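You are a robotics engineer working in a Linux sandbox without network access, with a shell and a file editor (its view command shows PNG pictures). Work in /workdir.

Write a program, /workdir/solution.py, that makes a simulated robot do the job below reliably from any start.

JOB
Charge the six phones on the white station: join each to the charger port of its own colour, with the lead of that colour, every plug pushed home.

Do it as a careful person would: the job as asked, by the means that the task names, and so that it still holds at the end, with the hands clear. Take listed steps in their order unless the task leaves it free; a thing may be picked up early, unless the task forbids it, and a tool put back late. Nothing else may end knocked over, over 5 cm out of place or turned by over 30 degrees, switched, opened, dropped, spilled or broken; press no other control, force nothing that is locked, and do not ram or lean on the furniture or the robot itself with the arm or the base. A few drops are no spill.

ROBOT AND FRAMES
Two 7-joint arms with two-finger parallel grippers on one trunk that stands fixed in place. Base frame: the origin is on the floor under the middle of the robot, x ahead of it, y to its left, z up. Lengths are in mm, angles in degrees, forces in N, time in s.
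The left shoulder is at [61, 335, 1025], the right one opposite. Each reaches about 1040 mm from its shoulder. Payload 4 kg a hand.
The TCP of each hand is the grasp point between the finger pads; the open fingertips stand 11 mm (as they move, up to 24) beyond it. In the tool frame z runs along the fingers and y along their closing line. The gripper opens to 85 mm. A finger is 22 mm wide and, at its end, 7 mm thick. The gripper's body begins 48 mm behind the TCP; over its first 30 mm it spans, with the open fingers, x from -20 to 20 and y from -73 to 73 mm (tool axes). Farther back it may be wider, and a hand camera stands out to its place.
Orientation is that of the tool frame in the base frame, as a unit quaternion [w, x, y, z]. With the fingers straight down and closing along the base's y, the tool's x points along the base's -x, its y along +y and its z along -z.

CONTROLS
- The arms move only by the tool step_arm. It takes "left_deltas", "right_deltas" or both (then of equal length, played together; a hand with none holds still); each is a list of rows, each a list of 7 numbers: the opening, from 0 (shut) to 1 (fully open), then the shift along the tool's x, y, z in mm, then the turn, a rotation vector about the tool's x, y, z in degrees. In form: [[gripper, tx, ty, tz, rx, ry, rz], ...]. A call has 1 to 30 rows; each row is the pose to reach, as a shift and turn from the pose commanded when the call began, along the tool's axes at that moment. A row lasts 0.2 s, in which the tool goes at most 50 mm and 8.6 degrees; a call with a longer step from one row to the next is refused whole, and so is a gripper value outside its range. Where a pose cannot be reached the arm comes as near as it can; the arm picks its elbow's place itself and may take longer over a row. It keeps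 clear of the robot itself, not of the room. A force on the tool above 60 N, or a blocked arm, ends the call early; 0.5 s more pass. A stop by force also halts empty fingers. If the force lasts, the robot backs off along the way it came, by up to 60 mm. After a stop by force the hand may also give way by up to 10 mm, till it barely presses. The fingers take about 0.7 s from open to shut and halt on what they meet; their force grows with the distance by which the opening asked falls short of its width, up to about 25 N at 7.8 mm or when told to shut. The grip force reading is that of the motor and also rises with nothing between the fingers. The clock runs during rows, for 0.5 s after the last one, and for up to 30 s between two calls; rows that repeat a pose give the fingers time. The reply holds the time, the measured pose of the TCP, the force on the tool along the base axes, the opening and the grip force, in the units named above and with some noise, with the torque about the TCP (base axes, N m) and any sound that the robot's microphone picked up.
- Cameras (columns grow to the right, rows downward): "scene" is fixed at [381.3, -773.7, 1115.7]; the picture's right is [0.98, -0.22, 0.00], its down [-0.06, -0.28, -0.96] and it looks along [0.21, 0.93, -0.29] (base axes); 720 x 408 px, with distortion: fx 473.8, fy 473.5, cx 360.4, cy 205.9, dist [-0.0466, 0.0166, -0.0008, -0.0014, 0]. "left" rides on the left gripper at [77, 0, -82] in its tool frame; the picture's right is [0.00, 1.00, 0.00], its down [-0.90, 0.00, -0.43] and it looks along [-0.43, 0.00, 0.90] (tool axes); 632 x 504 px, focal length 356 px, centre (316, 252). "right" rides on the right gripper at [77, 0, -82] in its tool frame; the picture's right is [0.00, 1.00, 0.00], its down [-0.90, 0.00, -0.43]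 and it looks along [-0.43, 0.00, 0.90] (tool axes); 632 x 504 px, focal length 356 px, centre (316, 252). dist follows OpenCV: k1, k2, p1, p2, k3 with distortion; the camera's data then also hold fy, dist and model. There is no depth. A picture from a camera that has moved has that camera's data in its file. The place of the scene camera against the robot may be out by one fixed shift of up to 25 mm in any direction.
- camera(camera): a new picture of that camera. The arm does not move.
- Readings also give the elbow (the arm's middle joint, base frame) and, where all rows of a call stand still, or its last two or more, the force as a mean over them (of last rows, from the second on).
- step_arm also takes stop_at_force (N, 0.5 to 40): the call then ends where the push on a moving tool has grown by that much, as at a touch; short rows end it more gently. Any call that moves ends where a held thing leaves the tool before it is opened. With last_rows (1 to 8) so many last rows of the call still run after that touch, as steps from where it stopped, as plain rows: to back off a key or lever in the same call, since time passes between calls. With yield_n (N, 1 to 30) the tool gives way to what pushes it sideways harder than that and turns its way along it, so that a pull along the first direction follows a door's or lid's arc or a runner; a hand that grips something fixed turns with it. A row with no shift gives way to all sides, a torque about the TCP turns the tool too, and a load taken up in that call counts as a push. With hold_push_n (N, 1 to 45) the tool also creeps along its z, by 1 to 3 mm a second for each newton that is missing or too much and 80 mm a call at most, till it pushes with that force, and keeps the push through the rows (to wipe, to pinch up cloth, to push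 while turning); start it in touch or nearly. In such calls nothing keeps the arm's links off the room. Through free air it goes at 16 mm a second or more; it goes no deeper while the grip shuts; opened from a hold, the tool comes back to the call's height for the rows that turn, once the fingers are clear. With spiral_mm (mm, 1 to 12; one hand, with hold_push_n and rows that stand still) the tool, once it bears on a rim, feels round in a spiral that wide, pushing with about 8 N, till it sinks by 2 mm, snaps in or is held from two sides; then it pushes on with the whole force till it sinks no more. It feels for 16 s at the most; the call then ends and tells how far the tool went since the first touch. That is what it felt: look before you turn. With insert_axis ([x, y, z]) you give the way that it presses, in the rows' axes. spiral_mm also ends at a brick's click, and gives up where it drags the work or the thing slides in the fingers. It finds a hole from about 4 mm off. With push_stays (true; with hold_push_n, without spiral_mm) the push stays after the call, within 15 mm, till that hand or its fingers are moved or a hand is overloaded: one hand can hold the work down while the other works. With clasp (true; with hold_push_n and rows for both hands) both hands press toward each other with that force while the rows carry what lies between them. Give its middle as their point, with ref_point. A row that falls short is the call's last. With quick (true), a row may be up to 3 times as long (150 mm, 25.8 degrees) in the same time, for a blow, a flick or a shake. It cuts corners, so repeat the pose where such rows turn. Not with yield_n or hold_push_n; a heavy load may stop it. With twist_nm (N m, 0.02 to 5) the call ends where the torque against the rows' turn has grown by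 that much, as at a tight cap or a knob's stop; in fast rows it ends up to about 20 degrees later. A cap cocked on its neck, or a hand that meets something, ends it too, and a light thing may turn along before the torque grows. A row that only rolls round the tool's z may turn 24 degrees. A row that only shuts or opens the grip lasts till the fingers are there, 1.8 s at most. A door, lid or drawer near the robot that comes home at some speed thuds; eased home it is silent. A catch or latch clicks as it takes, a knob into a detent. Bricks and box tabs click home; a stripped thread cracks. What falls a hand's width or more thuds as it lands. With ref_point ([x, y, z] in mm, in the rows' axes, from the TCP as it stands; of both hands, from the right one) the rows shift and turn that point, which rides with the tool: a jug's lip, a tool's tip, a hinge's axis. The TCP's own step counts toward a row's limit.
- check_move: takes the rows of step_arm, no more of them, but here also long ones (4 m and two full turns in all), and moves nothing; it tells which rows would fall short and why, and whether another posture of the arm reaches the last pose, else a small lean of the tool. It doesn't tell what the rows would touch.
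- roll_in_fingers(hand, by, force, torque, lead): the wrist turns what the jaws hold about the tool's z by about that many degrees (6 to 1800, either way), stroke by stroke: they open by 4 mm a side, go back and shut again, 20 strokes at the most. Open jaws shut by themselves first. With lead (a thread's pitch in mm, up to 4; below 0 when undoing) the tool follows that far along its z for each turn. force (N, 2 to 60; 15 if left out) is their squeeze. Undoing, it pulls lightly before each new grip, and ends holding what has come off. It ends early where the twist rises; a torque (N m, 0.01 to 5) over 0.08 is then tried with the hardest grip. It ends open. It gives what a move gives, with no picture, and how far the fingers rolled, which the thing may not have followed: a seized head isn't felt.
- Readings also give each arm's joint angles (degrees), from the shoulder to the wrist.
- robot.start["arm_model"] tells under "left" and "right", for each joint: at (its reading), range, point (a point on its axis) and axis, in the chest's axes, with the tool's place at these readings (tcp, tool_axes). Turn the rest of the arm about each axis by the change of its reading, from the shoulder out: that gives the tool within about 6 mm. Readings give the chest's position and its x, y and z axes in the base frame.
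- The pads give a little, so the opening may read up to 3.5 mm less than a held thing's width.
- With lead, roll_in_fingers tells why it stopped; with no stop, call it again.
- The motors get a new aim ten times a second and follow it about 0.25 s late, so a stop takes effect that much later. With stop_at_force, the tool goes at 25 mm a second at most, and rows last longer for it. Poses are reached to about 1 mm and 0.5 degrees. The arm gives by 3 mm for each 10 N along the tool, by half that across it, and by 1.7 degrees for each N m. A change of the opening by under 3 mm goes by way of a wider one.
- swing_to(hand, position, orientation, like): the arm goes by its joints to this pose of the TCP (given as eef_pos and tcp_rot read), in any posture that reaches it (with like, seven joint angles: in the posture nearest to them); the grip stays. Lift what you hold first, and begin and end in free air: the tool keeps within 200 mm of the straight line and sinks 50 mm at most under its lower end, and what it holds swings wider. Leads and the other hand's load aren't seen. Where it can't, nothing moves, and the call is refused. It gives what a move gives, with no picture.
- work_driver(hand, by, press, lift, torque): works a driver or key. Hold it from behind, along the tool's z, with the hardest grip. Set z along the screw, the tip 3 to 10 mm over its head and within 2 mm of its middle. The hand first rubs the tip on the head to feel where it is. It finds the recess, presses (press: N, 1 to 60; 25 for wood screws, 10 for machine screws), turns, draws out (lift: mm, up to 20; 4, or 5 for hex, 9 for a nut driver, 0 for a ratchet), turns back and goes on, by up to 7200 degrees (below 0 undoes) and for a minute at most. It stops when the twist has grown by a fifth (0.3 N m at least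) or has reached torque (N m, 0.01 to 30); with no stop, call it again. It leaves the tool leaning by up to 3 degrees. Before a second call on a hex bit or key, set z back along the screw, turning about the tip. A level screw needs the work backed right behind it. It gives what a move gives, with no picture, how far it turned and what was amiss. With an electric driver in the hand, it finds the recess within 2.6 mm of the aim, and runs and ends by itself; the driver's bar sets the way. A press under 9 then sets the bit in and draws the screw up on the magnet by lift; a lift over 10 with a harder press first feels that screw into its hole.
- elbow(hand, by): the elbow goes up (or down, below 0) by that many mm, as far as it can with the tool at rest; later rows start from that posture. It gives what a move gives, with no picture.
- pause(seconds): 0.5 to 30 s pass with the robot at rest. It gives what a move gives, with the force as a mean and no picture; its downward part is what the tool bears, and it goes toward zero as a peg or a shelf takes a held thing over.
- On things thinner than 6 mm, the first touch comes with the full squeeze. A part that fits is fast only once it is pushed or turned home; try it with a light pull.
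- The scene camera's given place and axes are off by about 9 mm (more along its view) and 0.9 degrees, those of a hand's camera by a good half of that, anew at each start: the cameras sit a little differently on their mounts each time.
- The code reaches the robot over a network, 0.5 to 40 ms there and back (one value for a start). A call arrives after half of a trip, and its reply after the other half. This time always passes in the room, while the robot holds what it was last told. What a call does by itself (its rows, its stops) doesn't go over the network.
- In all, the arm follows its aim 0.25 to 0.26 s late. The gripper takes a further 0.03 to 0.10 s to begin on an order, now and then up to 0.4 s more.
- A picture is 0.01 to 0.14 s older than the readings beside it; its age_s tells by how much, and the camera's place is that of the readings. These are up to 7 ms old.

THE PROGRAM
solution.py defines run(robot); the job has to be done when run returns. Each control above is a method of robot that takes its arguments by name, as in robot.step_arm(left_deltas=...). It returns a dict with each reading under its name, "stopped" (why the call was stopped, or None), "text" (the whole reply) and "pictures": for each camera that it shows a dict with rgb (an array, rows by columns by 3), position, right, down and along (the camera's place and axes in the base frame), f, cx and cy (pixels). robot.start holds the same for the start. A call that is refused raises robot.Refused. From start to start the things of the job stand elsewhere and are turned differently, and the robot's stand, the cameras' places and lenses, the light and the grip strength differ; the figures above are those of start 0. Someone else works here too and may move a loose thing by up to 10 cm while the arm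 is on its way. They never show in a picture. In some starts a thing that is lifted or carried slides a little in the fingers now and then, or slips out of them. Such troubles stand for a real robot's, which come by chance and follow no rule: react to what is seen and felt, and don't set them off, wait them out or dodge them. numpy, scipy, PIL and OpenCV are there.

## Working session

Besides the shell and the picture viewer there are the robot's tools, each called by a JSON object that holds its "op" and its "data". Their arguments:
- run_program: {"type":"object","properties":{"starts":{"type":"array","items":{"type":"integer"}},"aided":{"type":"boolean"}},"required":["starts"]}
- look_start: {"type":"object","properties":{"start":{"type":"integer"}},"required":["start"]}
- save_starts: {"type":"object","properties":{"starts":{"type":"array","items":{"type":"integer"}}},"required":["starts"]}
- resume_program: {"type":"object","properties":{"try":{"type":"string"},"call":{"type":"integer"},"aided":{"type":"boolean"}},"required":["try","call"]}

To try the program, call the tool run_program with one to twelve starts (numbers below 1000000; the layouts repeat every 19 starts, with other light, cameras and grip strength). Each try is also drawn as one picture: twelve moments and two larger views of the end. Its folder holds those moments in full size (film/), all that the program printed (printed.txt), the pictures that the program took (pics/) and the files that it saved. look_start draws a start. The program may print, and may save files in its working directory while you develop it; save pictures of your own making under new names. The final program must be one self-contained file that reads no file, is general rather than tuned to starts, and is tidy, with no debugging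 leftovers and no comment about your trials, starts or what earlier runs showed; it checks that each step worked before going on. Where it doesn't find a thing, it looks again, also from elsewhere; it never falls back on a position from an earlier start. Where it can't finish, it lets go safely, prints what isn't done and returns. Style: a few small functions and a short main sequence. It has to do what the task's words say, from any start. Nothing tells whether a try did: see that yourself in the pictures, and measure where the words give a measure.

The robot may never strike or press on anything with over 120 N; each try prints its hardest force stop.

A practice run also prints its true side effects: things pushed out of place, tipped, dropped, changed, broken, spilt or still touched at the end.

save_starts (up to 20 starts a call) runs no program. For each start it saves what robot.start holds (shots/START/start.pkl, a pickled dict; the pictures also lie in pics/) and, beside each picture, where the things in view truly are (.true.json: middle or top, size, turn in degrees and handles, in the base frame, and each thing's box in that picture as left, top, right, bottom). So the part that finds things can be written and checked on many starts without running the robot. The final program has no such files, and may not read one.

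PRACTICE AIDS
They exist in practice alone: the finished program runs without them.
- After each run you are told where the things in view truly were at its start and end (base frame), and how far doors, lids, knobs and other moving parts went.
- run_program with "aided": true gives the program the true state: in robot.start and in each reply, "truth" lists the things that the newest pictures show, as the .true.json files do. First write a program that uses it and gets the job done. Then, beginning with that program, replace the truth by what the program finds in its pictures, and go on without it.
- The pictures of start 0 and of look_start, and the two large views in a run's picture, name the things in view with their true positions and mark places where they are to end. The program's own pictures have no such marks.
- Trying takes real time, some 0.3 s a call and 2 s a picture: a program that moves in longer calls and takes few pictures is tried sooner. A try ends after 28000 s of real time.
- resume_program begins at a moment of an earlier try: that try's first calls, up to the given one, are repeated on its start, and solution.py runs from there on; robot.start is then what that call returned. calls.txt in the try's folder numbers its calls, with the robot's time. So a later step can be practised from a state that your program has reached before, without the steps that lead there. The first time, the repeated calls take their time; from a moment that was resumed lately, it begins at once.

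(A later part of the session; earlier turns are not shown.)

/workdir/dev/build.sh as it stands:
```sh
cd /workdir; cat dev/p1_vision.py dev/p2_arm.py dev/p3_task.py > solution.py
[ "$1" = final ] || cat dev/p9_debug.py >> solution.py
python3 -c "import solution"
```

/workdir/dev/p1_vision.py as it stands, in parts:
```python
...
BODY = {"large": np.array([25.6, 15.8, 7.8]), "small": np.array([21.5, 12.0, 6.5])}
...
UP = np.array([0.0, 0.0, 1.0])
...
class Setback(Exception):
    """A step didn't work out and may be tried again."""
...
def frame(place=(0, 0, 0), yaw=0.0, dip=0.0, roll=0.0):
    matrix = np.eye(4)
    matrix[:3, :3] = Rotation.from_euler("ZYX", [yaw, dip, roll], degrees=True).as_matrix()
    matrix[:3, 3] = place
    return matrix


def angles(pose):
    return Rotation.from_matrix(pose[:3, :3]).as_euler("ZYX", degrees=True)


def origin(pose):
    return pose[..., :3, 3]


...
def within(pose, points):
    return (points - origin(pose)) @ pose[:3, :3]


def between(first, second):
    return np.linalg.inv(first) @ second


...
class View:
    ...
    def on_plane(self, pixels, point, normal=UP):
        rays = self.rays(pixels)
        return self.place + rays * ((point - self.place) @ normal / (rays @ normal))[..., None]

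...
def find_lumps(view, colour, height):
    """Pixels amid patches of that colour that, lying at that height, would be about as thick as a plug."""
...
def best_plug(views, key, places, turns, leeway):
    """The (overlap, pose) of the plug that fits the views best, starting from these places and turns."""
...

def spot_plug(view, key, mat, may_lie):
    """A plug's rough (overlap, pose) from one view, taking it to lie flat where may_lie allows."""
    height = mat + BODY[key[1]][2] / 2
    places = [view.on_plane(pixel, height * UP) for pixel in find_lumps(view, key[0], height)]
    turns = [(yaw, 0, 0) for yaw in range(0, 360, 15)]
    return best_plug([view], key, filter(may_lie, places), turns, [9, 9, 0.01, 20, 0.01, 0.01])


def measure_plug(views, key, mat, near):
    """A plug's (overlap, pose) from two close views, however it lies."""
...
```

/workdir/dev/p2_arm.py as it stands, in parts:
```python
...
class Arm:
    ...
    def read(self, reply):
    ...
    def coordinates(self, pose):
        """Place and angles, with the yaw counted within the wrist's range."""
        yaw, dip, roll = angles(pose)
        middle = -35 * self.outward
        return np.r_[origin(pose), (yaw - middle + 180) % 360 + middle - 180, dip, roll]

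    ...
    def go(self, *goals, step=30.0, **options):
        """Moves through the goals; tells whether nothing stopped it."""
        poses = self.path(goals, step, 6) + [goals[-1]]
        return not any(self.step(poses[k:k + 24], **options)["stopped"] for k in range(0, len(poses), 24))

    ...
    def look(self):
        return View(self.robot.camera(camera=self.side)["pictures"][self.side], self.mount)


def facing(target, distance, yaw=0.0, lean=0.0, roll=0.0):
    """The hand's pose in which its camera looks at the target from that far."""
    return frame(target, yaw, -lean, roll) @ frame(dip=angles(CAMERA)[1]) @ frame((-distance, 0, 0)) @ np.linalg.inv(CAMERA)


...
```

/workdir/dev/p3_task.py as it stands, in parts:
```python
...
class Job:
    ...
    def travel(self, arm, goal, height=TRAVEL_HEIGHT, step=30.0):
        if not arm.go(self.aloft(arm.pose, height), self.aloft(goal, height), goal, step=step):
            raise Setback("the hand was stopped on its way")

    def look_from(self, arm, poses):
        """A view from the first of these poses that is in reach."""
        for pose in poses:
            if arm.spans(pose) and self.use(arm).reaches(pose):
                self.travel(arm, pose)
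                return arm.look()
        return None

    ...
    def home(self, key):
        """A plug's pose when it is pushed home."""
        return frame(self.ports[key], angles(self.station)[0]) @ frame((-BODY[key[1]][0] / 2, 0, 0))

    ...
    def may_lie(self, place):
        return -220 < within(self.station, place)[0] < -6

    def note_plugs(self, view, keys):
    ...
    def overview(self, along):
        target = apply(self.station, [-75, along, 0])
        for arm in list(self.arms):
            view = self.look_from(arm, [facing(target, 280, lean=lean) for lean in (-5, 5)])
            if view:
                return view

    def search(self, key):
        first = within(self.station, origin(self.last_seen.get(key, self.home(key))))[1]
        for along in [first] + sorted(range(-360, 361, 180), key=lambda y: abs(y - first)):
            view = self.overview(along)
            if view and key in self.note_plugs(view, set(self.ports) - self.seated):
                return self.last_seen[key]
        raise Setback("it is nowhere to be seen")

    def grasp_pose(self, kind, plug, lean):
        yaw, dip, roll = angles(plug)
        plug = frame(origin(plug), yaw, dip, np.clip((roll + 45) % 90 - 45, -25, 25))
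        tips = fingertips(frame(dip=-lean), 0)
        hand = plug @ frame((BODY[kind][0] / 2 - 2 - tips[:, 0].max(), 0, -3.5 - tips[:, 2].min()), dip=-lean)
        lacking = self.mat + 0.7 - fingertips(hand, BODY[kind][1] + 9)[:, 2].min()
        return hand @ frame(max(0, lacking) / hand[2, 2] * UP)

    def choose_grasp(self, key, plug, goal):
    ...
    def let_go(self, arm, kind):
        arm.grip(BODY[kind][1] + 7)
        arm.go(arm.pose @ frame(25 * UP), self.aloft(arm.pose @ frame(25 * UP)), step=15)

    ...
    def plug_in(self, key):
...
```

```bash
cd /workdir; cat dev/p2_arm.py; cat dev/p3_task.py; cat dev/p9_debug.py
```

```text
# ---------------------------------------------------------------- the arms

# A hand's frame lies at the TCP, with x away from its camera and z up the fingers.
TOOL = frame(dip=180)
CAMERA = frame((-77, 0, 82), dip=64.5)
FINGERTIP, FINGER_WIDTH, FINGER_THICKNESS, FULL_OPENING = 23.7, 22.0, 7.0, 85.0


class Arm:
    def __init__(self, robot, side):
        self.robot, self.side = robot, side
        self.outward = 1 if side == "left" else -1
        model = robot.start["arm_model"][side]
        shoulder, elbow, wrist = np.array(model["point"])[[1, 3, 5]]
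        self.shoulder = shoulder + robot.start["chest position"]
        self.span = np.linalg.norm(elbow - shoulder) + np.linalg.norm(wrist - elbow)
        self.wrist = np.linalg.norm(wrist - model["tcp"]) * UP
        self.rest = frame((400, 420 * self.outward, 1060), dip=-10)
        self.mount = np.eye(4)
        self.opening = FULL_OPENING
        self.read(robot.start)

    def read(self, reply):
        w, x, y, z = reply[self.side + "_tcp_rot"]
        tool = frame(reply[self.side + "_eef_pos"])
        tool[:3, :3] = Rotation.from_quat([x, y, z, w]).as_matrix()
        self.pose = tool @ TOOL
        self.width = reply[self.side + "_width"]
        self.joints = np.array(reply[self.side + "_joint angles"])
        return reply

    def flip_wrist(self):
        """Takes the posture in which the hand can turn far to both sides."""
        like = self.joints * [1, 1, 1, 1, 1, -1, 1] - 180 * np.sign(self.joints) * [0, 0, 0, 0, 1, 0, 1]
        x, y, z, w = Rotation.from_matrix((self.pose @ TOOL)[:3, :3]).as_quat().tolist()
        self.read(self.robot.swing_to(hand=self.side, position=origin(self.pose).tolist(),
                                      orientation=[w, x, y, z], like=like.tolist()))

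    def coordinates(self, pose):
        """Place and angles, with the yaw counted within the wrist's range."""
        yaw, dip, roll = angles(pose)
        middle = -35 * self.outward
        return np.r_[origin(pose), (yaw - middle + 180) % 360 + middle - 180, dip, roll]

    def path(self, goals, step, turn):
        poses, here = [], self.coordinates(self.pose)
        for goal in map(self.coordinates, goals):
            count = max(np.linalg.norm(goal[:3] - here[:3]) / step, np.linalg.norm(goal[3:] - here[3:]) / turn)
            poses += [frame(c[:3], *c[3:]) for c in np.linspace(here, goal, int(count) + 2)[1:]]
            here = goal
        return poses

    def rows(self, poses):
        changes = [between(self.pose @ TOOL, pose @ TOOL) for pose in poses]
        rows = [np.r_[self.opening / FULL_OPENING, origin(change),
                      Rotation.from_matrix(change[:3, :3]).as_rotvec(degrees=True)].tolist() for change in changes]
        return {self.side + "_deltas": rows}

    def step(self, poses, **options):
        return self.read(self.robot.step_arm(**self.rows(poses), **options))

    def go(self, *goals, step=30.0, **options):
        """Moves through the goals; tells whether nothing stopped it."""
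        poses = self.path(goals, step, 6) + [goals[-1]]
        return not any(self.step(poses[k:k + 24], **options)["stopped"] for k in range(0, len(poses), 24))

    def grip(self, opening):
        self.opening = opening
        self.step([self.pose] * 3)

    def spans(self, *poses):
        return all(np.linalg.norm(apply(pose, self.wrist) - self.shoulder) < self.span - 12 for pose in poses)

    def reaches(self, *goals):
        if not self.spans(*goals):
            return False
        return "fall short" not in self.robot.check_move(**self.rows(self.path(goals, 250, 45)))["text"]

    def look(self):
        return View(self.robot.camera(camera=self.side)["pictures"][self.side], self.mount)


def facing(target, distance, yaw=0.0, lean=0.0, roll=0.0):
    """The hand's pose in which its camera looks at the target from that far."""
    return frame(target, yaw, -lean, roll) @ frame(dip=angles(CAMERA)[1]) @ frame((-distance, 0, 0)) @ np.linalg.inv(CAMERA)


def raised(pose, by):
    return frame(by * UP) @ pose


def fingertips(hand, opening):
    return apply(hand, CORNERS * [FINGER_WIDTH / 2, opening / 2 + FINGER_THICKNESS, 0] - FINGERTIP * UP)


# ---------------------------------------------------------------- the job

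TRAVEL_HEIGHT = 125.0
STANDOFF = 32.0


class Job:
    def __init__(self, robot):
        self.arms = [Arm(robot, "right"), Arm(robot, "left")]
        self.ports, self.station, self.mat = {}, None, None
        self.last_seen, self.seated = {}, set()

    def use(self, arm):
        """Makes this the working arm; the other one goes to rest."""
        if arm is not self.arms[0]:
            self.travel(self.arms[0], self.arms[0].rest)
            self.arms.reverse()
        return arm

    def aloft(self, pose, height=TRAVEL_HEIGHT):
        return pose if self.mat is None else raised(pose, max(0, self.mat + height - pose[2, 3]))

    def travel(self, arm, goal, height=TRAVEL_HEIGHT, step=30.0):
        if not arm.go(self.aloft(arm.pose, height), self.aloft(goal, height), goal, step=step):
            raise Setback("the hand was stopped on its way")

    def look_from(self, arm, poses):
        """A view from the first of these poses that is in reach."""
        for pose in poses:
            if arm.spans(pose) and self.use(arm).reaches(pose):
                self.travel(arm, pose)
                return arm.look()
        return None

    def survey(self):
        views = []
        for arm in list(self.arms):
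            views += [self.look_from(arm, [frame((490, y * arm.outward, 960), dip=-20)]) for y in (240, 80)]
        self.ports = rough_ports(views)
        print('rough', len(self.ports))
        self.station = station_frame(self.ports)
        for arm in list(self.arms):
            target = apply(self.station, [10, 125 * arm.outward, 45])
            for yaw, lean, roll in ((40, 25, 0), (0, 15, 28), (0, 35, 0), (0, 0, 0), (0, 15, -28), (-40, 25, 0)):
                views.append(self.look_from(arm, [facing(target, 210, yaw * k, 35 + (lean - 35) * k, roll * k)
                                                  for k in (1, 0.8, 0.6, 0.4)]))
        views = [view for view in views if view]
        self.ports = rough_ports(views)
        error = adjust(sight_ports(views, self.ports), self.ports, [arm.mount for arm in self.arms])
        self.station = station_frame(self.ports)
        self.mat = self.station[2, 3]
        print('survey', len(views), len(self.ports), error, origin(self.station), angles(self.station))

    def home(self, key):
        """A plug's pose when it is pushed home."""
        return frame(self.ports[key], angles(self.station)[0]) @ frame((-BODY[key[1]][0] / 2, 0, 0))

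    def before_port(self, key, gap):
        return self.home(key) @ frame((-SHELL[key[1]] - gap, 0, 0))

    def may_lie(self, place):
        return -220 < within(self.station, place)[0] < -6

    def note_plugs(self, view, keys):
        found = []
        for key in keys:
            score, pose = spot_plug(view, key, self.mat, self.may_lie)
            if score > 0.74:
                self.last_seen[key] = pose
                found.append(key)
        return found

    def overview(self, along):
        target = apply(self.station, [-75, along, 0])
        for arm in list(self.arms):
            view = self.look_from(arm, [facing(target, 280, lean=lean) for lean in (-5, 5)])
            if view:
                return view

    def search(self, key):
        first = within(self.station, origin(self.last_seen.get(key, self.home(key))))[1]
        for along in [first] + sorted(range(-360, 361, 180), key=lambda y: abs(y - first)):
            view = self.overview(along)
            if view and key in self.note_plugs(view, set(self.ports) - self.seated):
                return self.last_seen[key]
        raise Setback("it is nowhere to be seen")

    def grasp_pose(self, kind, plug, lean):
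        yaw, dip, roll = angles(plug)
        plug = frame(origin(plug), yaw, dip, np.clip((roll + 45) % 90 - 45, -25, 25))
        tips = fingertips(frame(dip=-lean), 0)
        hand = plug @ frame((BODY[kind][0] / 2 - 2 - tips[:, 0].max(), 0, -3.5 - tips[:, 2].min()), dip=-lean)
        lacking = self.mat + 0.7 - fingertips(hand, BODY[kind][1] + 9)[:, 2].min()
        return hand @ frame(max(0, lacking) / hand[2, 2] * UP)

    def choose_grasp(self, key, plug, goal):
        for lean, arm in itertools.product((15, 25), list(self.arms)):
            hand = self.grasp_pose(key[1], plug, lean)
            end = goal @ between(plug, hand)
            way = [self.aloft(hand), hand, self.aloft(hand), self.aloft(end), end]
            if arm.spans(*way) and self.use(arm).reaches(*way):
                return arm, lean
        raise Setback("no hand reaches it")

    def pick(self, key, goal):
        """Grips a plug; returns the arm and the plug's pose in the hand."""
        plug = self.search(key)
        arm, lean = self.choose_grasp(key, plug, goal)
        arm.opening = BODY[key[1]][1] + 9
        yaw = arm.coordinates(plug)[3]
        aside = -60 * np.sign(yaw)
        views = [self.look_from(arm, [facing(origin(plug), 200, yaw + k * aside, 15) for k in (1, -1, 0.5)])]
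        self.travel(arm, raised(self.grasp_pose(key[1], plug, lean), 45))
        views.append(arm.look())
        score, plug = measure_plug(views, key, self.mat, origin(plug))
        if score < 0.6:
            raise Setback("it is no longer where it was")
        hand = self.grasp_pose(key[1], plug, lean)
        arm.go(raised(hand, 35), raised(hand, 14), step=15)
        arm.go(hand, step=2.5, stop_at_force=6)
        arm.grip(0)
        if abs(arm.width - BODY[key[1]][1]) > 2:
            arm.grip(BODY[key[1]][1] + 9)
            raise Setback("the fingers missed it")
        held = between(arm.pose, plug)
        return arm, frame(origin(held) * [1, 0, 1], dip=angles(held)[1])

    def carry(self, arm, held, goal, height):
        self.travel(arm, goal @ np.linalg.inv(held), height, step=20)

    def let_go(self, arm, kind):
        arm.grip(BODY[kind][1] + 7)
        arm.go(arm.pose @ frame(25 * UP), self.aloft(arm.pose @ frame(25 * UP)), step=15)

    def lay_aside(self, key, goal):
        arm, held = self.pick(key, goal)
        self.carry(arm, held, raised(goal, 6), 70)
        arm.go(raised(goal, 0.5) @ np.linalg.inv(held), step=2.5, stop_at_force=5)
        self.let_go(arm, key[1])
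        self.last_seen[key] = goal

    def plug_in(self, key):
        arm, held = self.pick(key, self.before_port(key, -18))
        self.carry(arm, held, self.before_port(key, STANDOFF), 100)
        view = arm.look()
        seen = between(arm.pose, fit_plug([view], key, arm.pose @ held, [2, 0.5, 0.5, 1, 1, 0.5]))
        print('held', origin(held), angles(held), 'seen', origin(seen), angles(seen))
        for gap in (12, 3):
            arm.go(self.before_port(key, gap) @ np.linalg.inv(held), step=8)
        reply = arm.step([arm.pose] * 3, hold_push_n=20, spiral_mm=4,
                         insert_axis=between(arm.pose @ TOOL, self.station)[:3, 0].tolist())
        print('inserted', key, reply.get("heard"), within(self.home(key), origin(arm.pose @ held)))
        self.let_go(arm, key[1])
        self.seated.add(key)


def run(robot):
    job = Job(robot)
    for arm in job.arms:
        arm.flip_wrist()
        arm.go(arm.rest)
    job.survey()
    for colour, kind in PLAN:
        if kind == "aside":
            plug = within(job.station, origin(job.search((colour, "small"))))
            job.lay_aside((colour, "small"), job.station @ frame((-50, plug[1] - 165, 3.5), -45))
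        else:
            job.plug_in((colour, kind))
    job.overview(0)
    job.travel(job.arms[0], job.arms[0].rest)

PLAN = [("red", "aside"), ("red", "large"), ("red", "small"), ("yellow", "large"), ("yellow", "small"),
        ("purple", "aside"), ("purple", "large"), ("orange", "large"), ("purple", "small"), ("orange", "small"),
        ("blue", "large"), ("pink", "large"), ("pink", "small"), ("blue", "small")]


# ======== development logging ========
import pickle, time as _time
np.set_printoptions(precision=2, suppress=True, linewidth=200)
_D = {'n': 0, 'truth': {}, 't': 0, 'calls': 0, 'key': None}
class _Spy:
    def __init__(s, robot): s._r = robot; s.start = robot.start; s.Refused = robot.Refused
    def __getattr__(s, name):
        def call(**kw):
            r = getattr(s._r, name)(**kw)
            _D['calls'] += 1; _D['t'] = r.get('t', _D['t']); _D['last'] = r
            if name == 'camera' and 'truth' in r: _D['truth'] = {t['name']: t for t in r['truth']}
            extra = [l[:170] for l in r['text'].split('\n') if not l.startswith(('t:', 'left_', 'right_', 'chest', 'taken', 'every row', 'left joints', 'right joints'))]
            extra = [l.replace('; the commanded pose is now the measured one', '') for l in extra]
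            if extra: print('   #', _D['calls'], _D['t'], name, extra)
            for h in ('left', 'right'):
                if np.linalg.norm(r.get(h + '_force', 0)) > 4 and 'spiral_mm' not in kw: print('   #', _D['calls'], 'force', h, r[h + '_force'], r[h + '_eef_pos'])
            return r
        return call
def _tr(key):
    t = _D['truth'].get(f'{key[1]} {key[0]} plug')
    return t and (t['centre'], (t['yaw'] + 270) % 360 - 180, 90 - t.get('tilt', 0))
_look = Arm.look
def _look2(self):
    v = _look(self); _D['n'] += 1; v.n = _D['n']
    pic = dict(_D['last']['pictures'][self.side]); pic['rgb'] = cv2.imencode('.png', pic['rgb'])[1]
    pickle.dump(dict(pic=pic, mount=self.mount, hand=self.pose, side=self.side, width=self.width, truth=_D['truth'], key=_D['key'], call=_D['calls']), open(f'v{v.n:03d}.pkl', 'wb'))
    return v
Arm.look = _look2
_mp = measure_plug
def measure_plug(views, key, *a):
    s, p = _mp(views, key, *a)
    print('  measure', [v.n for v in views], key, round(s, 2), None if p is None else np.r_[origin(p), angles(p)].round(1), _tr(key) or '')
    return s, p
def _wrap(name):
    f = getattr(Job, name)
    def g(self, *a, **k):
        if a and isinstance(a[0], tuple): _D['key'] = a[0]
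        print(f'[{_D["calls"]} t={_D["t"]} v={_D["n"]}]', name, *[x for x in a if isinstance(x, (tuple, str))])
        try: return f(self, *a, **k)
        finally: pickle.dump(dict(ports=self.ports, station=self.station, mounts={a.side: a.mount for a in self.arms}, seated=self.seated, last_seen=self.last_seen, first=self.arms[0].side), open(f'job{_D["calls"]:04d}.pkl', 'wb'))
    setattr(Job, name, g)
for _n in ('survey', 'plug_in', 'lay_aside'): _wrap(_n)
_run = run
def run(robot):
    t = _time.time()
    try: _run(_Spy(robot))
    finally: print('real', round(_time.time() - t), 'sim', _D['t'], 'pics', _D['n'])
```

View /workdir/start0/pics/000_left.png

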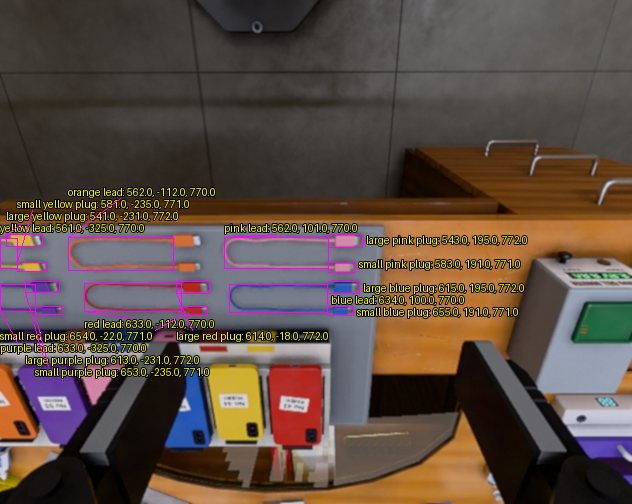

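```bash
cd /workdir; ls runs/007_start0 runs/007_start0/pics; cat runs/007_start0/printed.txt; cat dev/show.py; cat dev/dbg.py; cat dev/tile.py
```

```text
runs/007_start0:
calls.txt
film
film.png
job0054.pkl
job0074.pkl
job0093.pkl
job0112.pkl
pics
printed.txt
solution.py
v001.pkl
v002.pkl
v003.pkl
v004.pkl
v005.pkl
v006.pkl
v007.pkl
v008.pkl
v009.pkl
v010.pkl
v011.pkl
v012.pkl
v013.pkl
v014.pkl
v015.pkl
v016.pkl
v017.pkl
v018.pkl
v019.pkl
v020.pkl
v021.pkl
v022.pkl
v023.pkl
v024.pkl
v025.pkl
v026.pkl
v027.pkl
v028.pkl
v029.pkl
v030.pkl

runs/007_start0/pics:
000_left.json
000_left.png
000_right.json
000_right.png
000_scene.json
000_scene.png
010_right.json
010_right.png
013_right.json
013_right.png
018_left.json
018_left.png
022_left.json
022_left.png
025_left.json
025_left.png
029_left.json
029_left.png
032_left.json
032_left.png
035_left.json
035_left.png
039_left.json
039_left.png
042_left.json
042_left.png
047_right.json
047_right.png
051_right.json
051_right.png
054_right.json
054_right.png
057_right.json
057_right.png
061_right.json
061_right.png
064_right.json
064_right.png
068_right.json
068_right.png
071_right.json
071_right.png
076_right.json
076_right.png
079_right.json
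079_right.png
093_right.json
093_right.png
097_right.json
097_right.png
100_right.json
100_right.png
106_right.json
106_right.png
115_right.json
115_right.png
118_right.json
118_right.png
122_right.json
122_right.png
125_right.json
125_right.png
129_right.json
129_right.png
134_left.json
134_left.png
[4 t=34.0 v=0] survey
rough 12
survey 16 12 0.1077474575008184 [688.38 -92.94 767.68] [-0.29  0.    0.  ]
[57 t=89.0 v=17] lay_aside ('red', 'small')
  measure [19, 20] ('red', 'small') 0.9 [653.4 -20.9 770.9  90.8   0.    0. ] ([654.0, -22.0, 771.0], 90.0, 0)
[74 t=118.5 v=20] plug_in ('red', 'large')
  measure [22, 23] ('red', 'large') 0.92 [615.2 -24.4 771.6  92.8   0.    0. ] ([616.0, -24.0, 772.0], 93.0, 0)
held [  1.46   0.   -23.92] [ 0.   15.04  0.  ] seen [  2.6    0.49 -23.72] [ 2.96 15.25  1.02]
   # 91 146.6 step_arm ['the right tool went since the first touch: [8.2, 0.1, 1.7]', 'heard: snap', 'stopped in row 3 (right hand): it sank and bears again, or is held from two sides']
inserted ('red', 'large') snap [-0.51  0.56  0.36]
[93 t=149.8 v=24] plug_in ('red', 'small')
real 327 sim 177.8 pics 30
Traceback (most recent call last):
  File "solution.py", line 676, in run
    try: _run(_Spy(robot))
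         ~~~~^^^^^^^^^^^^^
  File "solution.py", line 622, in run
    job.plug_in((colour, kind))
    ~~~~~~~~~~~^^^^^^^^^^^^^^^^
  File "solution.py", line 669, in g
    try: return f(self, *a, **k)
                ~^^^^^^^^^^^^^^^
  File "solution.py", line 597, in plug_in
    arm, held = self.pick(key, self.before_port(key, -18))
                ~~~~~~~~~^^^^^^^^^^^^^^^^^^^^^^^^^^^^^^^^^
  File "solution.py", line 561, in pick
    plug = self.search(key)
  File "solution.py", line 540, in search
    raise Setback("it is nowhere to be seen")
<run_path>.Setback: it is nowhere to be seen
import sys,pickle,numpy as np,cv2,glob
# show.py run cols scale n n:crop ...
run=glob.glob(f'/workdir/runs/{int(sys.argv[1]):03d}_*')[0]; cols=int(sys.argv[2]); sc=float(sys.argv[3]); ims=[]
for a in sys.argv[4:]:
    n,*c=a.split(':'); d=pickle.load(open(f'{run}/v{int(n):03d}.pkl','rb'))
    im=cv2.imdecode(d['pic']['rgb'],1)[...,::-1]
    if c: c=[int(x) for x in c[0].split(',')]; im=im[c[1]:c[3],c[0]:c[2]]
    im=cv2.resize(im,None,fx=sc,fy=sc,interpolation=cv2.INTER_CUBIC if sc>1 else cv2.INTER_AREA)
    cv2.putText(im,n+d['side'][0],(3,14),0,.5,(0,255,255),1); ims.append(im)
h=max(i.shape[0] for i in ims); w=max(i.shape[1] for i in ims)
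o=np.zeros(((len(ims)+cols-1)//cols*h,cols*w,3),np.uint8)
for k,i in enumerate(ims): o[k//cols*h:k//cols*h+i.shape[0],k%cols*w:k%cols*w+i.shape[1]]=i
cv2.imwrite('/tmp/a.png',o)
def draw(v,key,p,k=5,w=50):
    c=v.project(origin(p)).round()
    im=cv2.resize(cv2.getRectSubPix(v.rgb,(2*w+1,2*w+1),tuple(map(float,c))),None,fx=k,fy=k,interpolation=cv2.INTER_CUBIC)
    m=cv2.resize(cv2.getRectSubPix(np.uint8(v.masks[key[0]]),(2*w+1,2*w+1),tuple(map(float,c))),None,fx=k,fy=k,interpolation=cv2.INTER_NEAREST)
    cv2.drawContours(im,cv2.findContours(m,cv2.RETR_LIST,cv2.CHAIN_APPROX_NONE)[0],-1,(255,255,255),1)
    tp=lambda q:tuple(((q-c+w+.5)*k).astype(int))
    for q in v.project(apply(p,outline(within(p,v.place),key[1])[0])): cv2.circle(im,tp(q),2,(0,255,0),-1)
    for q in find_edges(v,key,p,2)[1]: cv2.circle(im,tp(q),2,(0,0,0),-1)
    return im
def sheet(ims,cols,out='/tmp/a.png'):
    ims=ims+[ims[0]*0]*(-len(ims)%cols)
    cv2.imwrite(out,np.vstack([np.hstack(ims[i:i+cols]) for i in range(0,len(ims),cols)])[...,::-1])
import sys,numpy as np,cv2
# tile.py out cols scale files...
out,cols,sc=sys.argv[1],int(sys.argv[2]),float(sys.argv[3])
ims=[]
for f in sys.argv[4:]:
    crop=None
    if ':' in f: f,c=f.split(':'); crop=[int(x) for x in c.split(',')]
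    im=cv2.imread(f)
    if crop: im=im[crop[1]:crop[3],crop[0]:crop[2]]
    im=cv2.resize(im,None,fx=sc,fy=sc,interpolation=cv2.INTER_CUBIC if sc>1 else cv2.INTER_AREA)
    cv2.putText(im,f.split('/')[-1][:-4],(3,14),0,.5,(0,255,255),1)
    ims.append(im)
h=max(i.shape[0] for i in ims); w=max(i.shape[1] for i in ims)
rows=(len(ims)+cols-1)//cols
o=np.zeros((rows*h,cols*w,3),np.uint8)
for k,i in enumerate(ims): o[k//cols*h:k//cols*h+i.shape[0],k%cols*w:k%cols*w+i.shape[1]]=i
cv2.imwrite(out,o)
```

```bash
cd /workdir; python3 dev/show.py 7 3 0.9 17 21 22 24 25 26
```

```text
(no output)
```

View /tmp/a.png

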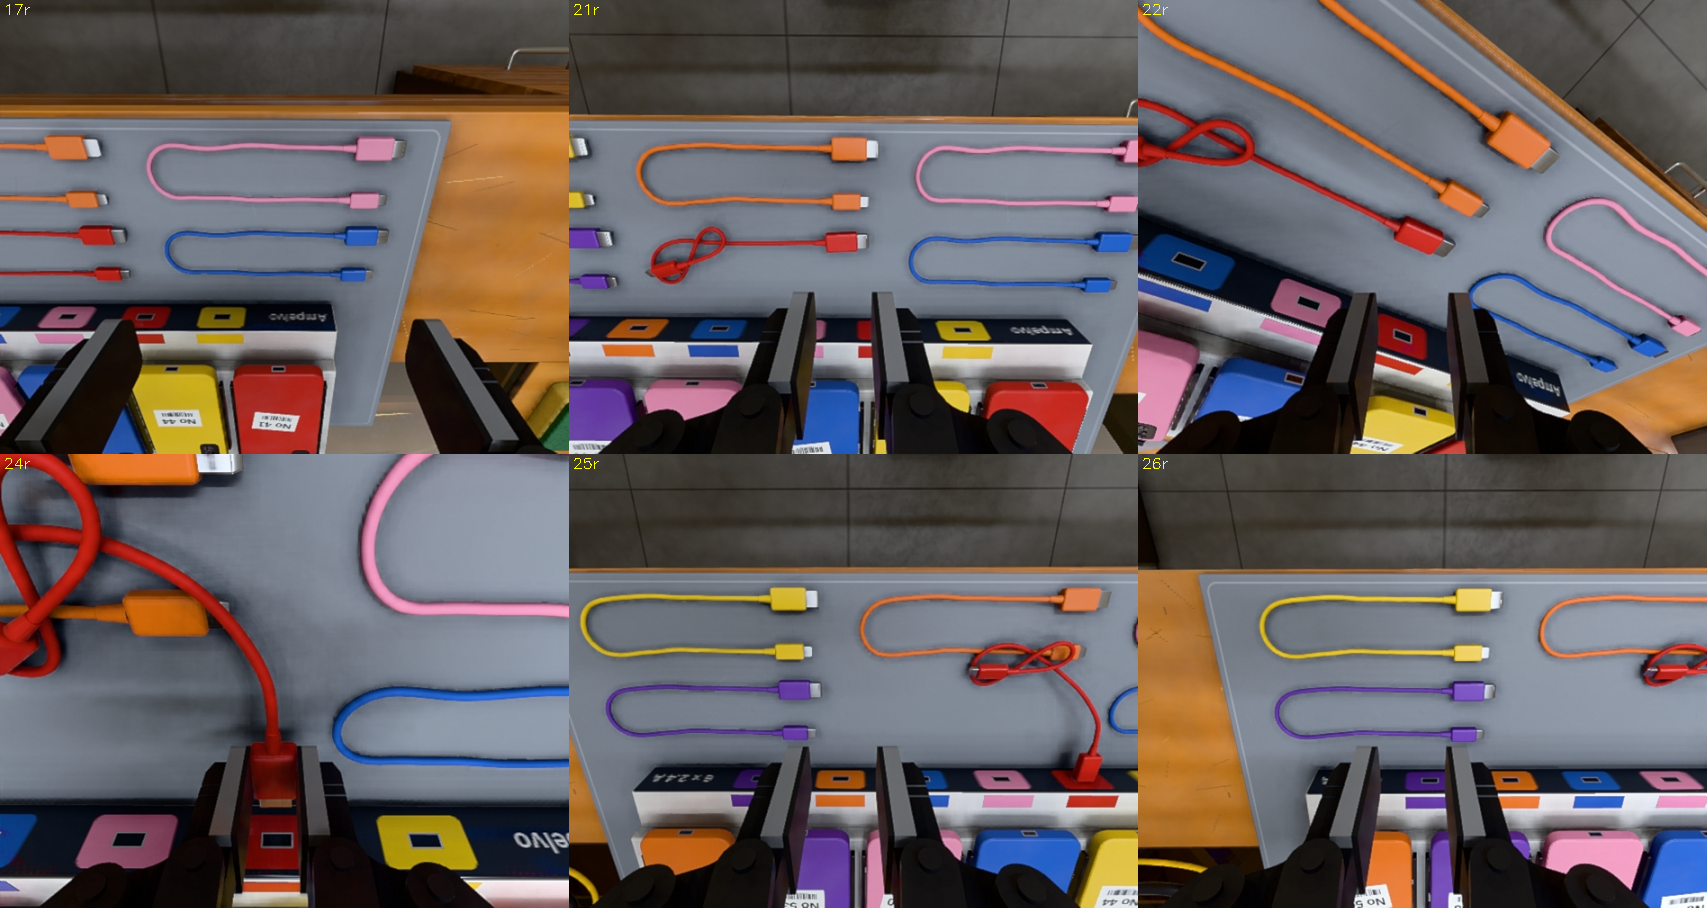

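```bash
cd /workdir; python3 - <<'E'
import re
s=open('dev/p3_task.py').read()
a=s.index('    def search(self, key):'); b=s.index('    def grasp_pose(')
s=s[:a]+'''    def search(self, key):
        """A loose plug's pose and the views that show it."""
        first = within(self.station, origin(self.last_seen.get(key, self.home(key))))[1]
        for along in [first] + sorted(range(-360, 361, 180), key=lambda y: abs(y - first)):
            view = self.overview(along)
            if not view:
                continue
            self.note_plugs(view, set(self.ports) - self.seated)
            for _, rough in spot_plugs(view, key, self.mat, self.may_lie)[:2]:
                arm = self.arms[0]
                side = np.sign(arm.coordinates(rough)[3] + 1e-6) * (1 if abs(angles(rough)[0]) > 75 else -1)
                second = self.look_from(arm, [facing(origin(rough), 200, side * yaw, 15) for yaw in (35, -35, 0)])
                if not second:
                    continue
                score, pose = measure_plug([view, second], key, self.mat, origin(rough))
                if score > 0.62:
                    self.last_seen[key] = pose
                    return pose, [view, second]
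        raise Setback("it is nowhere to be seen")

'''+s[b:]
s=s.replace('''            score, pose = spot_plug(view, key, self.mat, self.may_lie)
            if score > 0.74:
                self.last_seen[key] = pose
                found.append(key)
''','''            for score, pose in spot_plugs(view, key, self.mat, self.may_lie)[:1]:
                if score > 0.74:
                    self.last_seen[key] = pose
                    found.append(key)
''')
a=s.index('        plug = self.search(key)\n        arm, lean'); b=s.index('        arm.go(hand, step=2.5')
s=s[:a]+'''        plug, views = self.search(key)
        arm, lean = self.choose_grasp(key, plug, goal)
        arm.opening = BODY[key[1]][1] + 8
        self.travel(arm, self.grasp_pose(key[1], plug, lean) @ frame(55 * UP))
        score, plug = measure_plug([views[1], arm.look()], key, self.mat, origin(plug))
        if score < 0.6:
            raise Setback("it is no longer where it was")
        hand = self.grasp_pose(key[1], plug, lean)
        arm.go(hand @ frame(45 * UP), step=15)
'''+s[b:]
s=s.replace("arm.go(hand, step=2.5, stop_at_force=6)","arm.go(hand, step=4, stop_at_force=6)\n        print('  short by', within(hand, origin(arm.pose)))")
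s=s.replace("        held = between(arm.pose, plug)\n","        held = between(arm.pose, plug)\n        arm.look()\n")
s=s.replace("        self.let_go(arm, key[1])\n        self.seated.add(key)","        self.let_go(arm, key[1])\n        if reply.get('heard') != 'snap':\n            raise Setback('no snap')\n        self.seated.add(key)")
a=s.index('    for colour, kind in PLAN:')
s=s[:a]+'''    for along in (-180, 180):
        job.note_plugs(job.overview(along), set(job.ports))
    for key in PLAN:
        for attempt in range(2):
            try:
                job.plug_in(key)
                break
            except Setback as trouble:
                print('SETBACK', key, trouble)
                job.let_go(job.arms[0], key[1])
    for along in (-150, 0, 150):
        job.overview(along)
    job.travel(job.arms[0], job.arms[0].rest)

PLAN = [("yellow", "large"), ("yellow", "small"), ("purple", "large"), ("purple", "small"), ("orange", "large"), ("orange", "small"),
        ("red", "large"), ("red", "small"), ("pink", "large"), ("blue", "small"), ("blue", "large"), ("pink", "small")]
'''
open('dev/p3_task.py','w').write(s)
s=open('dev/p1_vision.py').read()
a=s.index('def spot_plug('); b=s.index('def measure_plug(')
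s=s[:a]+'''def spot_plugs(view, key, mat, may_lie):
    """Rough (overlap, pose) of all that could be this plug lying flat where may_lie allows, the best first."""
    height = mat + BODY[key[1]][2] / 2
    places = [view.on_plane(pixel, height * UP) for pixel in find_lumps(view, key[0], height)]
    turns = [(yaw, 0, 0) for yaw in range(0, 360, 15)]
    fits = [best_plug([view], key, [place], turns, [9, 9, 0.01, 20, 0.01, 0.01]) for place in places if may_lie(place)]
    return sorted((fit for fit in fits if fit[0] > 0.35), key=lambda fit: -fit[0])


'''+s[b:]
open('dev/p1_vision.py','w').write(s)
E
sh dev/build.sh
```

```text
(no output)
```

{"op": "run_program", "data": {"starts": [0,2,11], "aided": true}}

```text
start 0: the program ran to its end; ended at 620 s after 375 calls; force stops 0; side effects: none; picture: runs/008_start0/film.png
truly, at the start (base frame, mm): red lead middle [633.0, -112.0, 770.0]; large red plug middle [614.0, -18.0, 772.0], turned 0.0 degrees; small red plug middle [654.0, -22.0, 771.0], turned 0.0 degrees; yellow lead middle [561.0, -325.0, 770.0]; large yellow plug middle [541.0, -231.0, 772.0], turned 0.0 degrees; small yellow plug middle [581.0, -235.0, 771.0], turned 0.0 degrees; blue lead middle [634.0, 100.0, 770.0]; large blue plug middle [615.0, 195.0, 772.0], turned 0.0 degrees; small blue plug middle [655.0, 191.0, 771.0], turned 0.0 degrees; pink lead middle [562.0, 101.0, 770.0]; large pink plug middle [543.0, 195.0, 772.0], turned 0.0 degrees; small pink plug middle [583.0, 191.0, 771.0], turned 0.0 degrees; purple lead middle [633.0, -325.0, 770.0]; large purple plug middle [613.0, -231.0, 772.0], turned 0.0 degrees; small purple plug middle [653.0, -235.0, 771.0], turned 0.0 degrees; orange lead middle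 [562.0, -112.0, 770.0]
truly, at the end (base frame, mm): red lead middle [581.0, 11.0, 786.0]; large red plug middle [675.0, 10.0, 788.0], turned -91.0 degrees; yellow lead middle [607.0, 31.0, 786.0]; large yellow plug middle [676.0, 76.0, 788.0], turned -86.0 degrees; small yellow plug middle [701.0, 40.0, 823.0], turned -90.0 degrees; blue lead middle [615.0, -59.0, 794.0]; large blue plug middle [676.0, -127.0, 788.0], turned -91.0 degrees; small blue plug middle [700.0, -49.0, 824.0], turned -90.0 degrees; pink lead middle [594.0, -119.0, 795.0]; large pink plug middle [652.0, -69.0, 772.0], turned 106.0 degrees; small pink plug middle [698.0, -135.0, 822.0], turned 89.0 degrees; purple lead middle [584.0, -286.0, 774.0]; large purple plug middle [675.0, -263.0, 788.0], turned -90.0 degrees; small purple plug middle [647.0, -230.0, 771.0], turned -39.0 degrees; orange lead middle [621.0, -264.0, 794.0]; large orange plug middle [675.0, -195.0, 788.0], turned -89.0 degrees

   # 282 451.1 step_arm ["stopped in row 13 (left hand): the force on the tool changed by as much as was asked; the commanded pose now lies on the row's line, as far along as the tool got"]
  short by [ 0.86 -0.45  5.93]
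SETBACK ('pink', 'large') the fingers missed it
[286 t=457.1 v=70] plug_in ('blue', 'small')
  measure [71, 72] ('blue', 'small') 0.88 [655.3 192.5 770.8  89.    0.    0. ] ([655.0, 191.0, 771.0], 90.0, 0)
  measure [72, 73] ('blue', 'small') 0.92 [655.3 192.5 770.8  90.6   0.    0. ] ([655.0, 191.0, 771.0], 90.0, 0)
  short by [-0.45 -1.37  0.24]
held [  2.36   0.   -24.98] [ 0.   15.03  0.  ] seen [  3.2   -1.07 -24.64] [-1.65 15.35 -0.41]
   # 304 488.0 step_arm ['the left tool went since the first touch: [7.1, 0.2, 1.5]', 'heard: snap', 'stopped in row 3 (left hand): it sank and bears again, or is held from two sides']
inserted ('blue', 'small') snap [1.   0.11 0.15]
[306 t=490.8 v=75] plug_in ('blue', 'large')
  measure [76, 77] ('blue', 'large') 0.92 [615.3 188.7 774.9  84.6   4.1  15.6] ([615.0, 189.0, 775.0], 84.0, 4)
  measure [77, 78] ('blue', 'large') 0.91 [615.6 189.1 774.7  85.3   3.6  16.6] ([615.0, 189.0, 775.0], 84.0, 4)
  short by [1.21 0.06 2.12]
   # 318 force left [1.1, 0.3, 5.1] [623.2, 180.7, 801.9]
held [ -3.23   0.   -29.3 ] [ 0.   25.01  0.  ] seen [ -2.68  -0.26 -30.19] [-0.76 26.39 -0.38]
   # 324 519.5 step_arm ['the left tool went since the first touch: [11.6, -0.5, 0.5]', 'heard: snap', 'stopped in row 3 (left hand): it sank and bears again, or is held from two sides']
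inserted ('blue', 'large') snap [ 0.92  0.16 -0.3 ]
[326 t=522.8 v=80] plug_in ('pink', 'small')
  measure [81, 82] ('pink', 'small') 0.91 [602.7 186.3 775.4  97.1  -6.4 -10.8] ([603.0, 185.0, 775.0], -88.0, 0)
  measure [82, 83] ('pink', 'small') 0.91 [602.6 186.  775.8  93.6  -1.7 -29.3] ([603.0, 185.0, 775.0], -88.0, 0)
  short by [-0.    0.49 -0.67]
held [  2.15  -0.   -25.8 ] [ 0.   14.78  0.  ] seen [  1.64  -0.74 -25.72] [-0.37 14.86 -0.25]
   # 346 571.6 step_arm ['the right tool went since the first touch: [4.3, 2.3, -1.3]']
inserted ('pink', 'small') None [-2.35  1.77 -1.01]
SETBACK ('pink', 'small') no snap
[350 t=577.5 v=85] plug_in ('pink', 'small')
  measure [86, 87] ('pink', 'small') 0.65 [ 698.9  -66.8  773.6 -109.   -19.2   25.9] ([698.0, -135.0, 822.0], 179.0, -5)
  measure [87, 88] ('pink', 'small') 0.0 None ([698.0, -135.0, 822.0], 179.0, -5)
SETBACK ('pink', 'small') it is no longer where it was
real 1427 sim 619.8 pics 91

start 2: the program ran to its end; ended at 579 s after 358 calls; force stops 0; side effects: none; picture: runs/008_start2/film.png
truly, at the start (base frame, mm): red lead middle [585.0, -113.0, 770.0]; large red plug middle [564.0, -19.0, 772.0], turned 0.0 degrees; small red plug middle [604.0, -22.0, 771.0], turned 0.0 degrees; yellow lead middle [514.0, -327.0, 770.0]; large yellow plug middle [494.0, -233.0, 772.0], turned 0.0 degrees; small yellow plug middle [534.0, -236.0, 771.0], turned 0.0 degrees; blue lead middle [583.0, 99.0, 770.0]; large blue plug middle [563.0, 194.0, 772.0], turned 0.0 degrees; small blue plug middle [603.0, 191.0, 771.0], turned 0.0 degrees; pink lead middle [511.0, 99.0, 770.0]; large pink plug middle [491.0, 193.0, 772.0], turned 0.0 degrees; small pink plug middle [531.0, 190.0, 771.0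], turned 0.0 degrees; purple lead middle [586.0, -326.0, 770.0]; large purple plug middle [566.0, -232.0, 772.0], turned 0.0 degrees; small purple plug middle [606.0, -235.0, 771.0], turned 0.0 degrees; orange lead middle [513.0, -114.0, 770.0]
truly, at the end (base frame, mm): red lead middle [533.0, -25.0, 774.0]; large red plug middle [625.0, 9.0, 787.0], turned -90.0 degrees; small red plug middle [612.0, -1.0, 771.0], turned -55.0 degrees; yellow lead middle [554.0, 34.0, 787.0]; large yellow plug middle [626.0, 77.0, 788.0], turned -89.0 degrees; small yellow plug middle [649.0, 39.0, 823.0], turned -86.0 degrees; blue lead middle [564.0, -58.0, 791.0]; large blue plug middle [627.0, -126.0, 789.0], turned -91.0 degrees; small blue plug middle [651.0, -49.0, 824.0], turned -89.0 degrees; pink lead middle [556.0, -49.0, 790.0]; large pink plug middle [520.0, 102.0, 773.0], turned 10.0 degrees; small pink plug middle [651.0, -137.0, 824.0], turned -90.0 degrees; purple lead middle [555.0, -241.0, 789.0]; large purple plug middle [628.0, -263.0, 788.0], turned -90.0 degrees; small purple plug middle [652.0, -225.0, 823.0], turned -89.0 degrees; orange lead middle [571.0, -258.0, 797.0]
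') 0.9 [496.3 194.5 772.3  86.9  -2.5 -14.8] ([496.0, 194.0, 772.0], 86.0, 0)
  short by [-0.04 -0.71 -0.1 ]
SETBACK ('pink', 'large') the fingers missed it
[272 t=440.4 v=68] plug_in ('blue', 'small')
  measure [69, 70] ('blue', 'small') 0.89 [604.4 192.4 770.8  92.3   0.    0. ] ([603.0, 191.0, 771.0], 90.0, 0)
  measure [70, 71] ('blue', 'small') 0.9 [603.6 191.7 770.8  91.3   0.    0. ] ([603.0, 191.0, 771.0], 90.0, 0)
  short by [-0.4   0.17  0.25]
held [  2.55   0.   -24.94] [ 0.   15.03  0.  ] seen [  4.2    0.01 -25.1 ] [ 1.05 15.29  0.32]
   # 290 471.6 step_arm ['the right tool went since the first touch: [7.4, 0.0, 1.6]', 'heard: snap', 'stopped in row 3 (right hand): it sank and bears again, or is held from two sides']
inserted ('blue', 'small') snap [0.66 0.03 0.19]
[292 t=474.4 v=73] plug_in ('blue', 'large')
  measure [74, 75] ('blue', 'large') 0.94 [562.5 196.7 773.6  82.    8.8 -23.2] ([562.0, 196.0, 773.0], 85.0, 6)
  measure [75, 76] ('blue', 'large') 0.92 [563.6 197.4 772.   85.6   4.   -0.5] ([562.0, 196.0, 773.0], 85.0, 6)
  short by [-0.28  0.34  0.8 ]
held [  0.31  -0.   -23.92] [ 0.   14.87  0.  ] seen [  1.39   0.09 -23.96] [ 0.96 15.59  0.32]
   # 311 504.7 step_arm ['the right tool went since the first touch: [7.5, 0.7, 1.4]', 'heard: snap', 'stopped in row 3 (right hand): it sank and bears again, or is held from two sides']
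inserted ('blue', 'large') snap [1.42 0.04 1.09]
[313 t=507.9 v=78] plug_in ('pink', 'small')
  measure [79, 80] ('pink', 'small') 0.91 [531.1 191.8 772.9  92.3  -3.5  -6.4] ([531.0, 190.0, 771.0], 90.0, 0)
  measure [80, 81] ('pink', 'small') 0.87 [530.9 191.5 772.9  89.4   2.2 -18.6] ([531.0, 190.0, 771.0], 90.0, 0)
  short by [-0.08 -1.02  2.25]
SETBACK ('pink', 'small') the fingers missed it
   # 327 force right [1.8, -0.3, 3.6] [523.5, 183.1, 799.4]
[328 t=531.5 v=81] plug_in ('pink', 'small')
  measure [82, 83] ('pink', 'small') 0.92 [536.7 191.7 772.5  91.7  -4.6  -7.8] ([537.0, 190.0, 771.0], 89.0, 0)
  measure [83, 84] ('pink', 'small') 0.87 [537.  191.7 771.9  91.3  -5.8   2.8] ([537.0, 190.0, 771.0], 89.0, 0)
  short by [ 0.17 -0.22  0.38]
held [  1.89   0.   -25.94] [ 0.   14.83  0.  ] seen [  1.2    0.06 -26.01] [ 0.94 15.66  0.16]
   # 346 564.1 step_arm ['the right tool went since the first touch: [10.1, 0.0, 1.0]', 'heard: snap', 'stopped in row 3 (right hand): it sank and bears again, or is held from two sides']
inserted ('pink', 'small') snap [ 2.46 -0.12  0.54]
real 1294 sim 578.5 pics 89

start 11: the program ran to its end; ended at 544 s after 360 calls; force stops 0; side effects: none; picture: runs/008_start11/film.png
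truly, at the start (base frame, mm): red lead middle [645.0, -150.0, 770.0]; large red plug middle [625.0, -56.0, 772.0], turned 0.0 degrees; small red plug middle [665.0, -59.0, 771.0], turned 0.0 degrees; yellow lead middle [573.0, -363.0, 770.0]; large yellow plug middle [553.0, -269.0, 772.0], turned 0.0 degrees; small yellow plug middle [593.0, -272.0, 771.0], turned 0.0 degrees; blue lead middle [645.0, 63.0, 770.0]; large blue plug middle [625.0, 157.0, 772.0], turned 0.0 degrees; small blue plug middle [665.0, 154.0, 771.0], turned 0.0 degrees; pink lead middle [573.0, 63.0, 770.0]; large pink plug middle [553.0, 157.0, 772.0], turned 0.0 degrees; small pink plug middle [593.0, 154.0, 771.0], turned 0.0 degrees; purple lead middle [645.0, -363.0, 770.0]; large purple plug middle [625.0, -269.0, 772.0], turned 0.0 degrees; small purple plug middle [665.0, -272.0, 771.0], turned 0.0 degrees; orange lead middle [573.0, -150.0, 770.0]
truly, at the end (base frame, mm): red lead middle [645.0, -150.0, 770.0]; large red plug middle [625.0, -56.0, 772.0], turned 0.0 degrees; small red plug middle [665.0, -59.0, 771.0], turned 0.0 degrees; yellow lead middle [573.0, -363.0, 770.0]; large yellow plug middle [553.0, -269.0, 772.0], turned 0.0 degrees; small yellow plug middle [593.0, -272.0, 771.0], turned 0.0 degrees; blue lead middle [633.0, 3.0, 794.0]; large blue plug middle [610.0, 157.0, 777.0], turned -177.0 degrees; small blue plug middle [711.0, -87.0, 824.0], turned -90.0 degrees; pink lead middle [608.0, -5.0, 783.0]; large pink plug middle [687.0, -96.0, 788.0], turned -90.0 degrees; small pink plug middle [604.0, 130.0, 774.0], turned 24.0 degrees; purple lead middle [619.0, -257.0, 797.0]; large purple plug middle [687.0, -300.0, 788.0], turned -90.0 degrees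; small purple plug middle [711.0, -262.0, 823.0], turned -90.0 degrees; orange lead middle [596.0, -191.0, 776.0]
 short by [ 0.05 -0.86 -0.01]
held [  0.43   0.   -26.66] [ 0.   24.91  0.  ] seen [  2.24   0.25 -27.17] [ 1.7  24.36  0.66]
   # 303 472.6 step_arm ['the left tool went since the first touch: [6.9, -0.5, 1.5]', 'heard: snap', 'stopped in row 3 (left hand): it sank and bears again, or is held from two sides']
inserted ('blue', 'small') snap [ 1.37 -0.67  0.64]
[305 t=475.5 v=69] plug_in ('blue', 'large')
  measure [70, 71] ('blue', 'large') 0.92 [609.9 156.8 777.6  96.1   3.9  35.8] ([610.0, 157.0, 777.0], -87.0, 4)
SETBACK ('blue', 'large') no hand reaches it
[313 t=485.2 v=71] plug_in ('blue', 'large')
  measure [72, 73] ('blue', 'large') 0.93 [610.3 157.  777.1  95.9   3.9  35.3] ([610.0, 157.0, 777.0], -87.0, 4)
SETBACK ('blue', 'large') no hand reaches it
[321 t=494.6 v=73] plug_in ('pink', 'small')
  measure [74, 75] ('pink', 'small') 0.81 [604.3 132.4 775.4  97.   -0.8 105.2] ([604.0, 130.0, 774.0], 114.0, 0)
  measure [75, 76] ('pink', 'small') 0.0 None ([604.0, 130.0, 774.0], 114.0, 0)
SETBACK ('pink', 'small') it is no longer where it was
   # 332 507.4 step_arm ['left hand out of reach, approached as far as the arm can: row 2 (row 2: joint 6 at its end (1 is at the shoulder); short by 7.0 mm and 0.0 degrees)']
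[332 t=507.4 v=76] plug_in ('pink', 'small')
   # 334 508.6 step_arm ['left hand out of reach, approached as far as the arm can: row 1 (row 1: joint 5, 6 at its end (1 is at the shoulder); short by 16.0 mm and 0.0 degrees)']
  measure [78, 79] ('pink', 'small') 0.81 [604.3 132.2 775.4  97.5  -1.8 103.8] ([604.0, 130.0, 774.0], 114.0, 0)
  measure [79, 80] ('pink', 'small') 0.0 None ([604.0, 130.0, 774.0], 114.0, 0)
SETBACK ('pink', 'small') it is no longer where it was
   # 346 524.6 step_arm ['left hand out of reach, approached as far as the arm can: row 3 (row 3: joint 6 at its end (1 is at the shoulder); short by 6.0 mm and 0.0 degrees)']
   # 347 525.7 step_arm ['left hand out of reach, approached as far as the arm can: row 1 (row 1: joint 5, 6 at its end (1 is at the shoulder); short by 8.0 mm and 0.0 degrees)']
   # 354 530.9 check_move ['right hand would fall short: row 1 (row 1: joint 1 at its end (1 is at the shoulder); short by 114.0 mm and 1.0 degrees; no clear posture reaches the last pose from here;']
   # 355 530.9 check_move ['right hand would fall short: row 1 (row 1: joint 1 at its end (1 is at the shoulder); short by 97.0 mm and 6.0 degrees; no clear posture reaches the last pose from here; ']
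real 981 sim 544.1 pics 83
```

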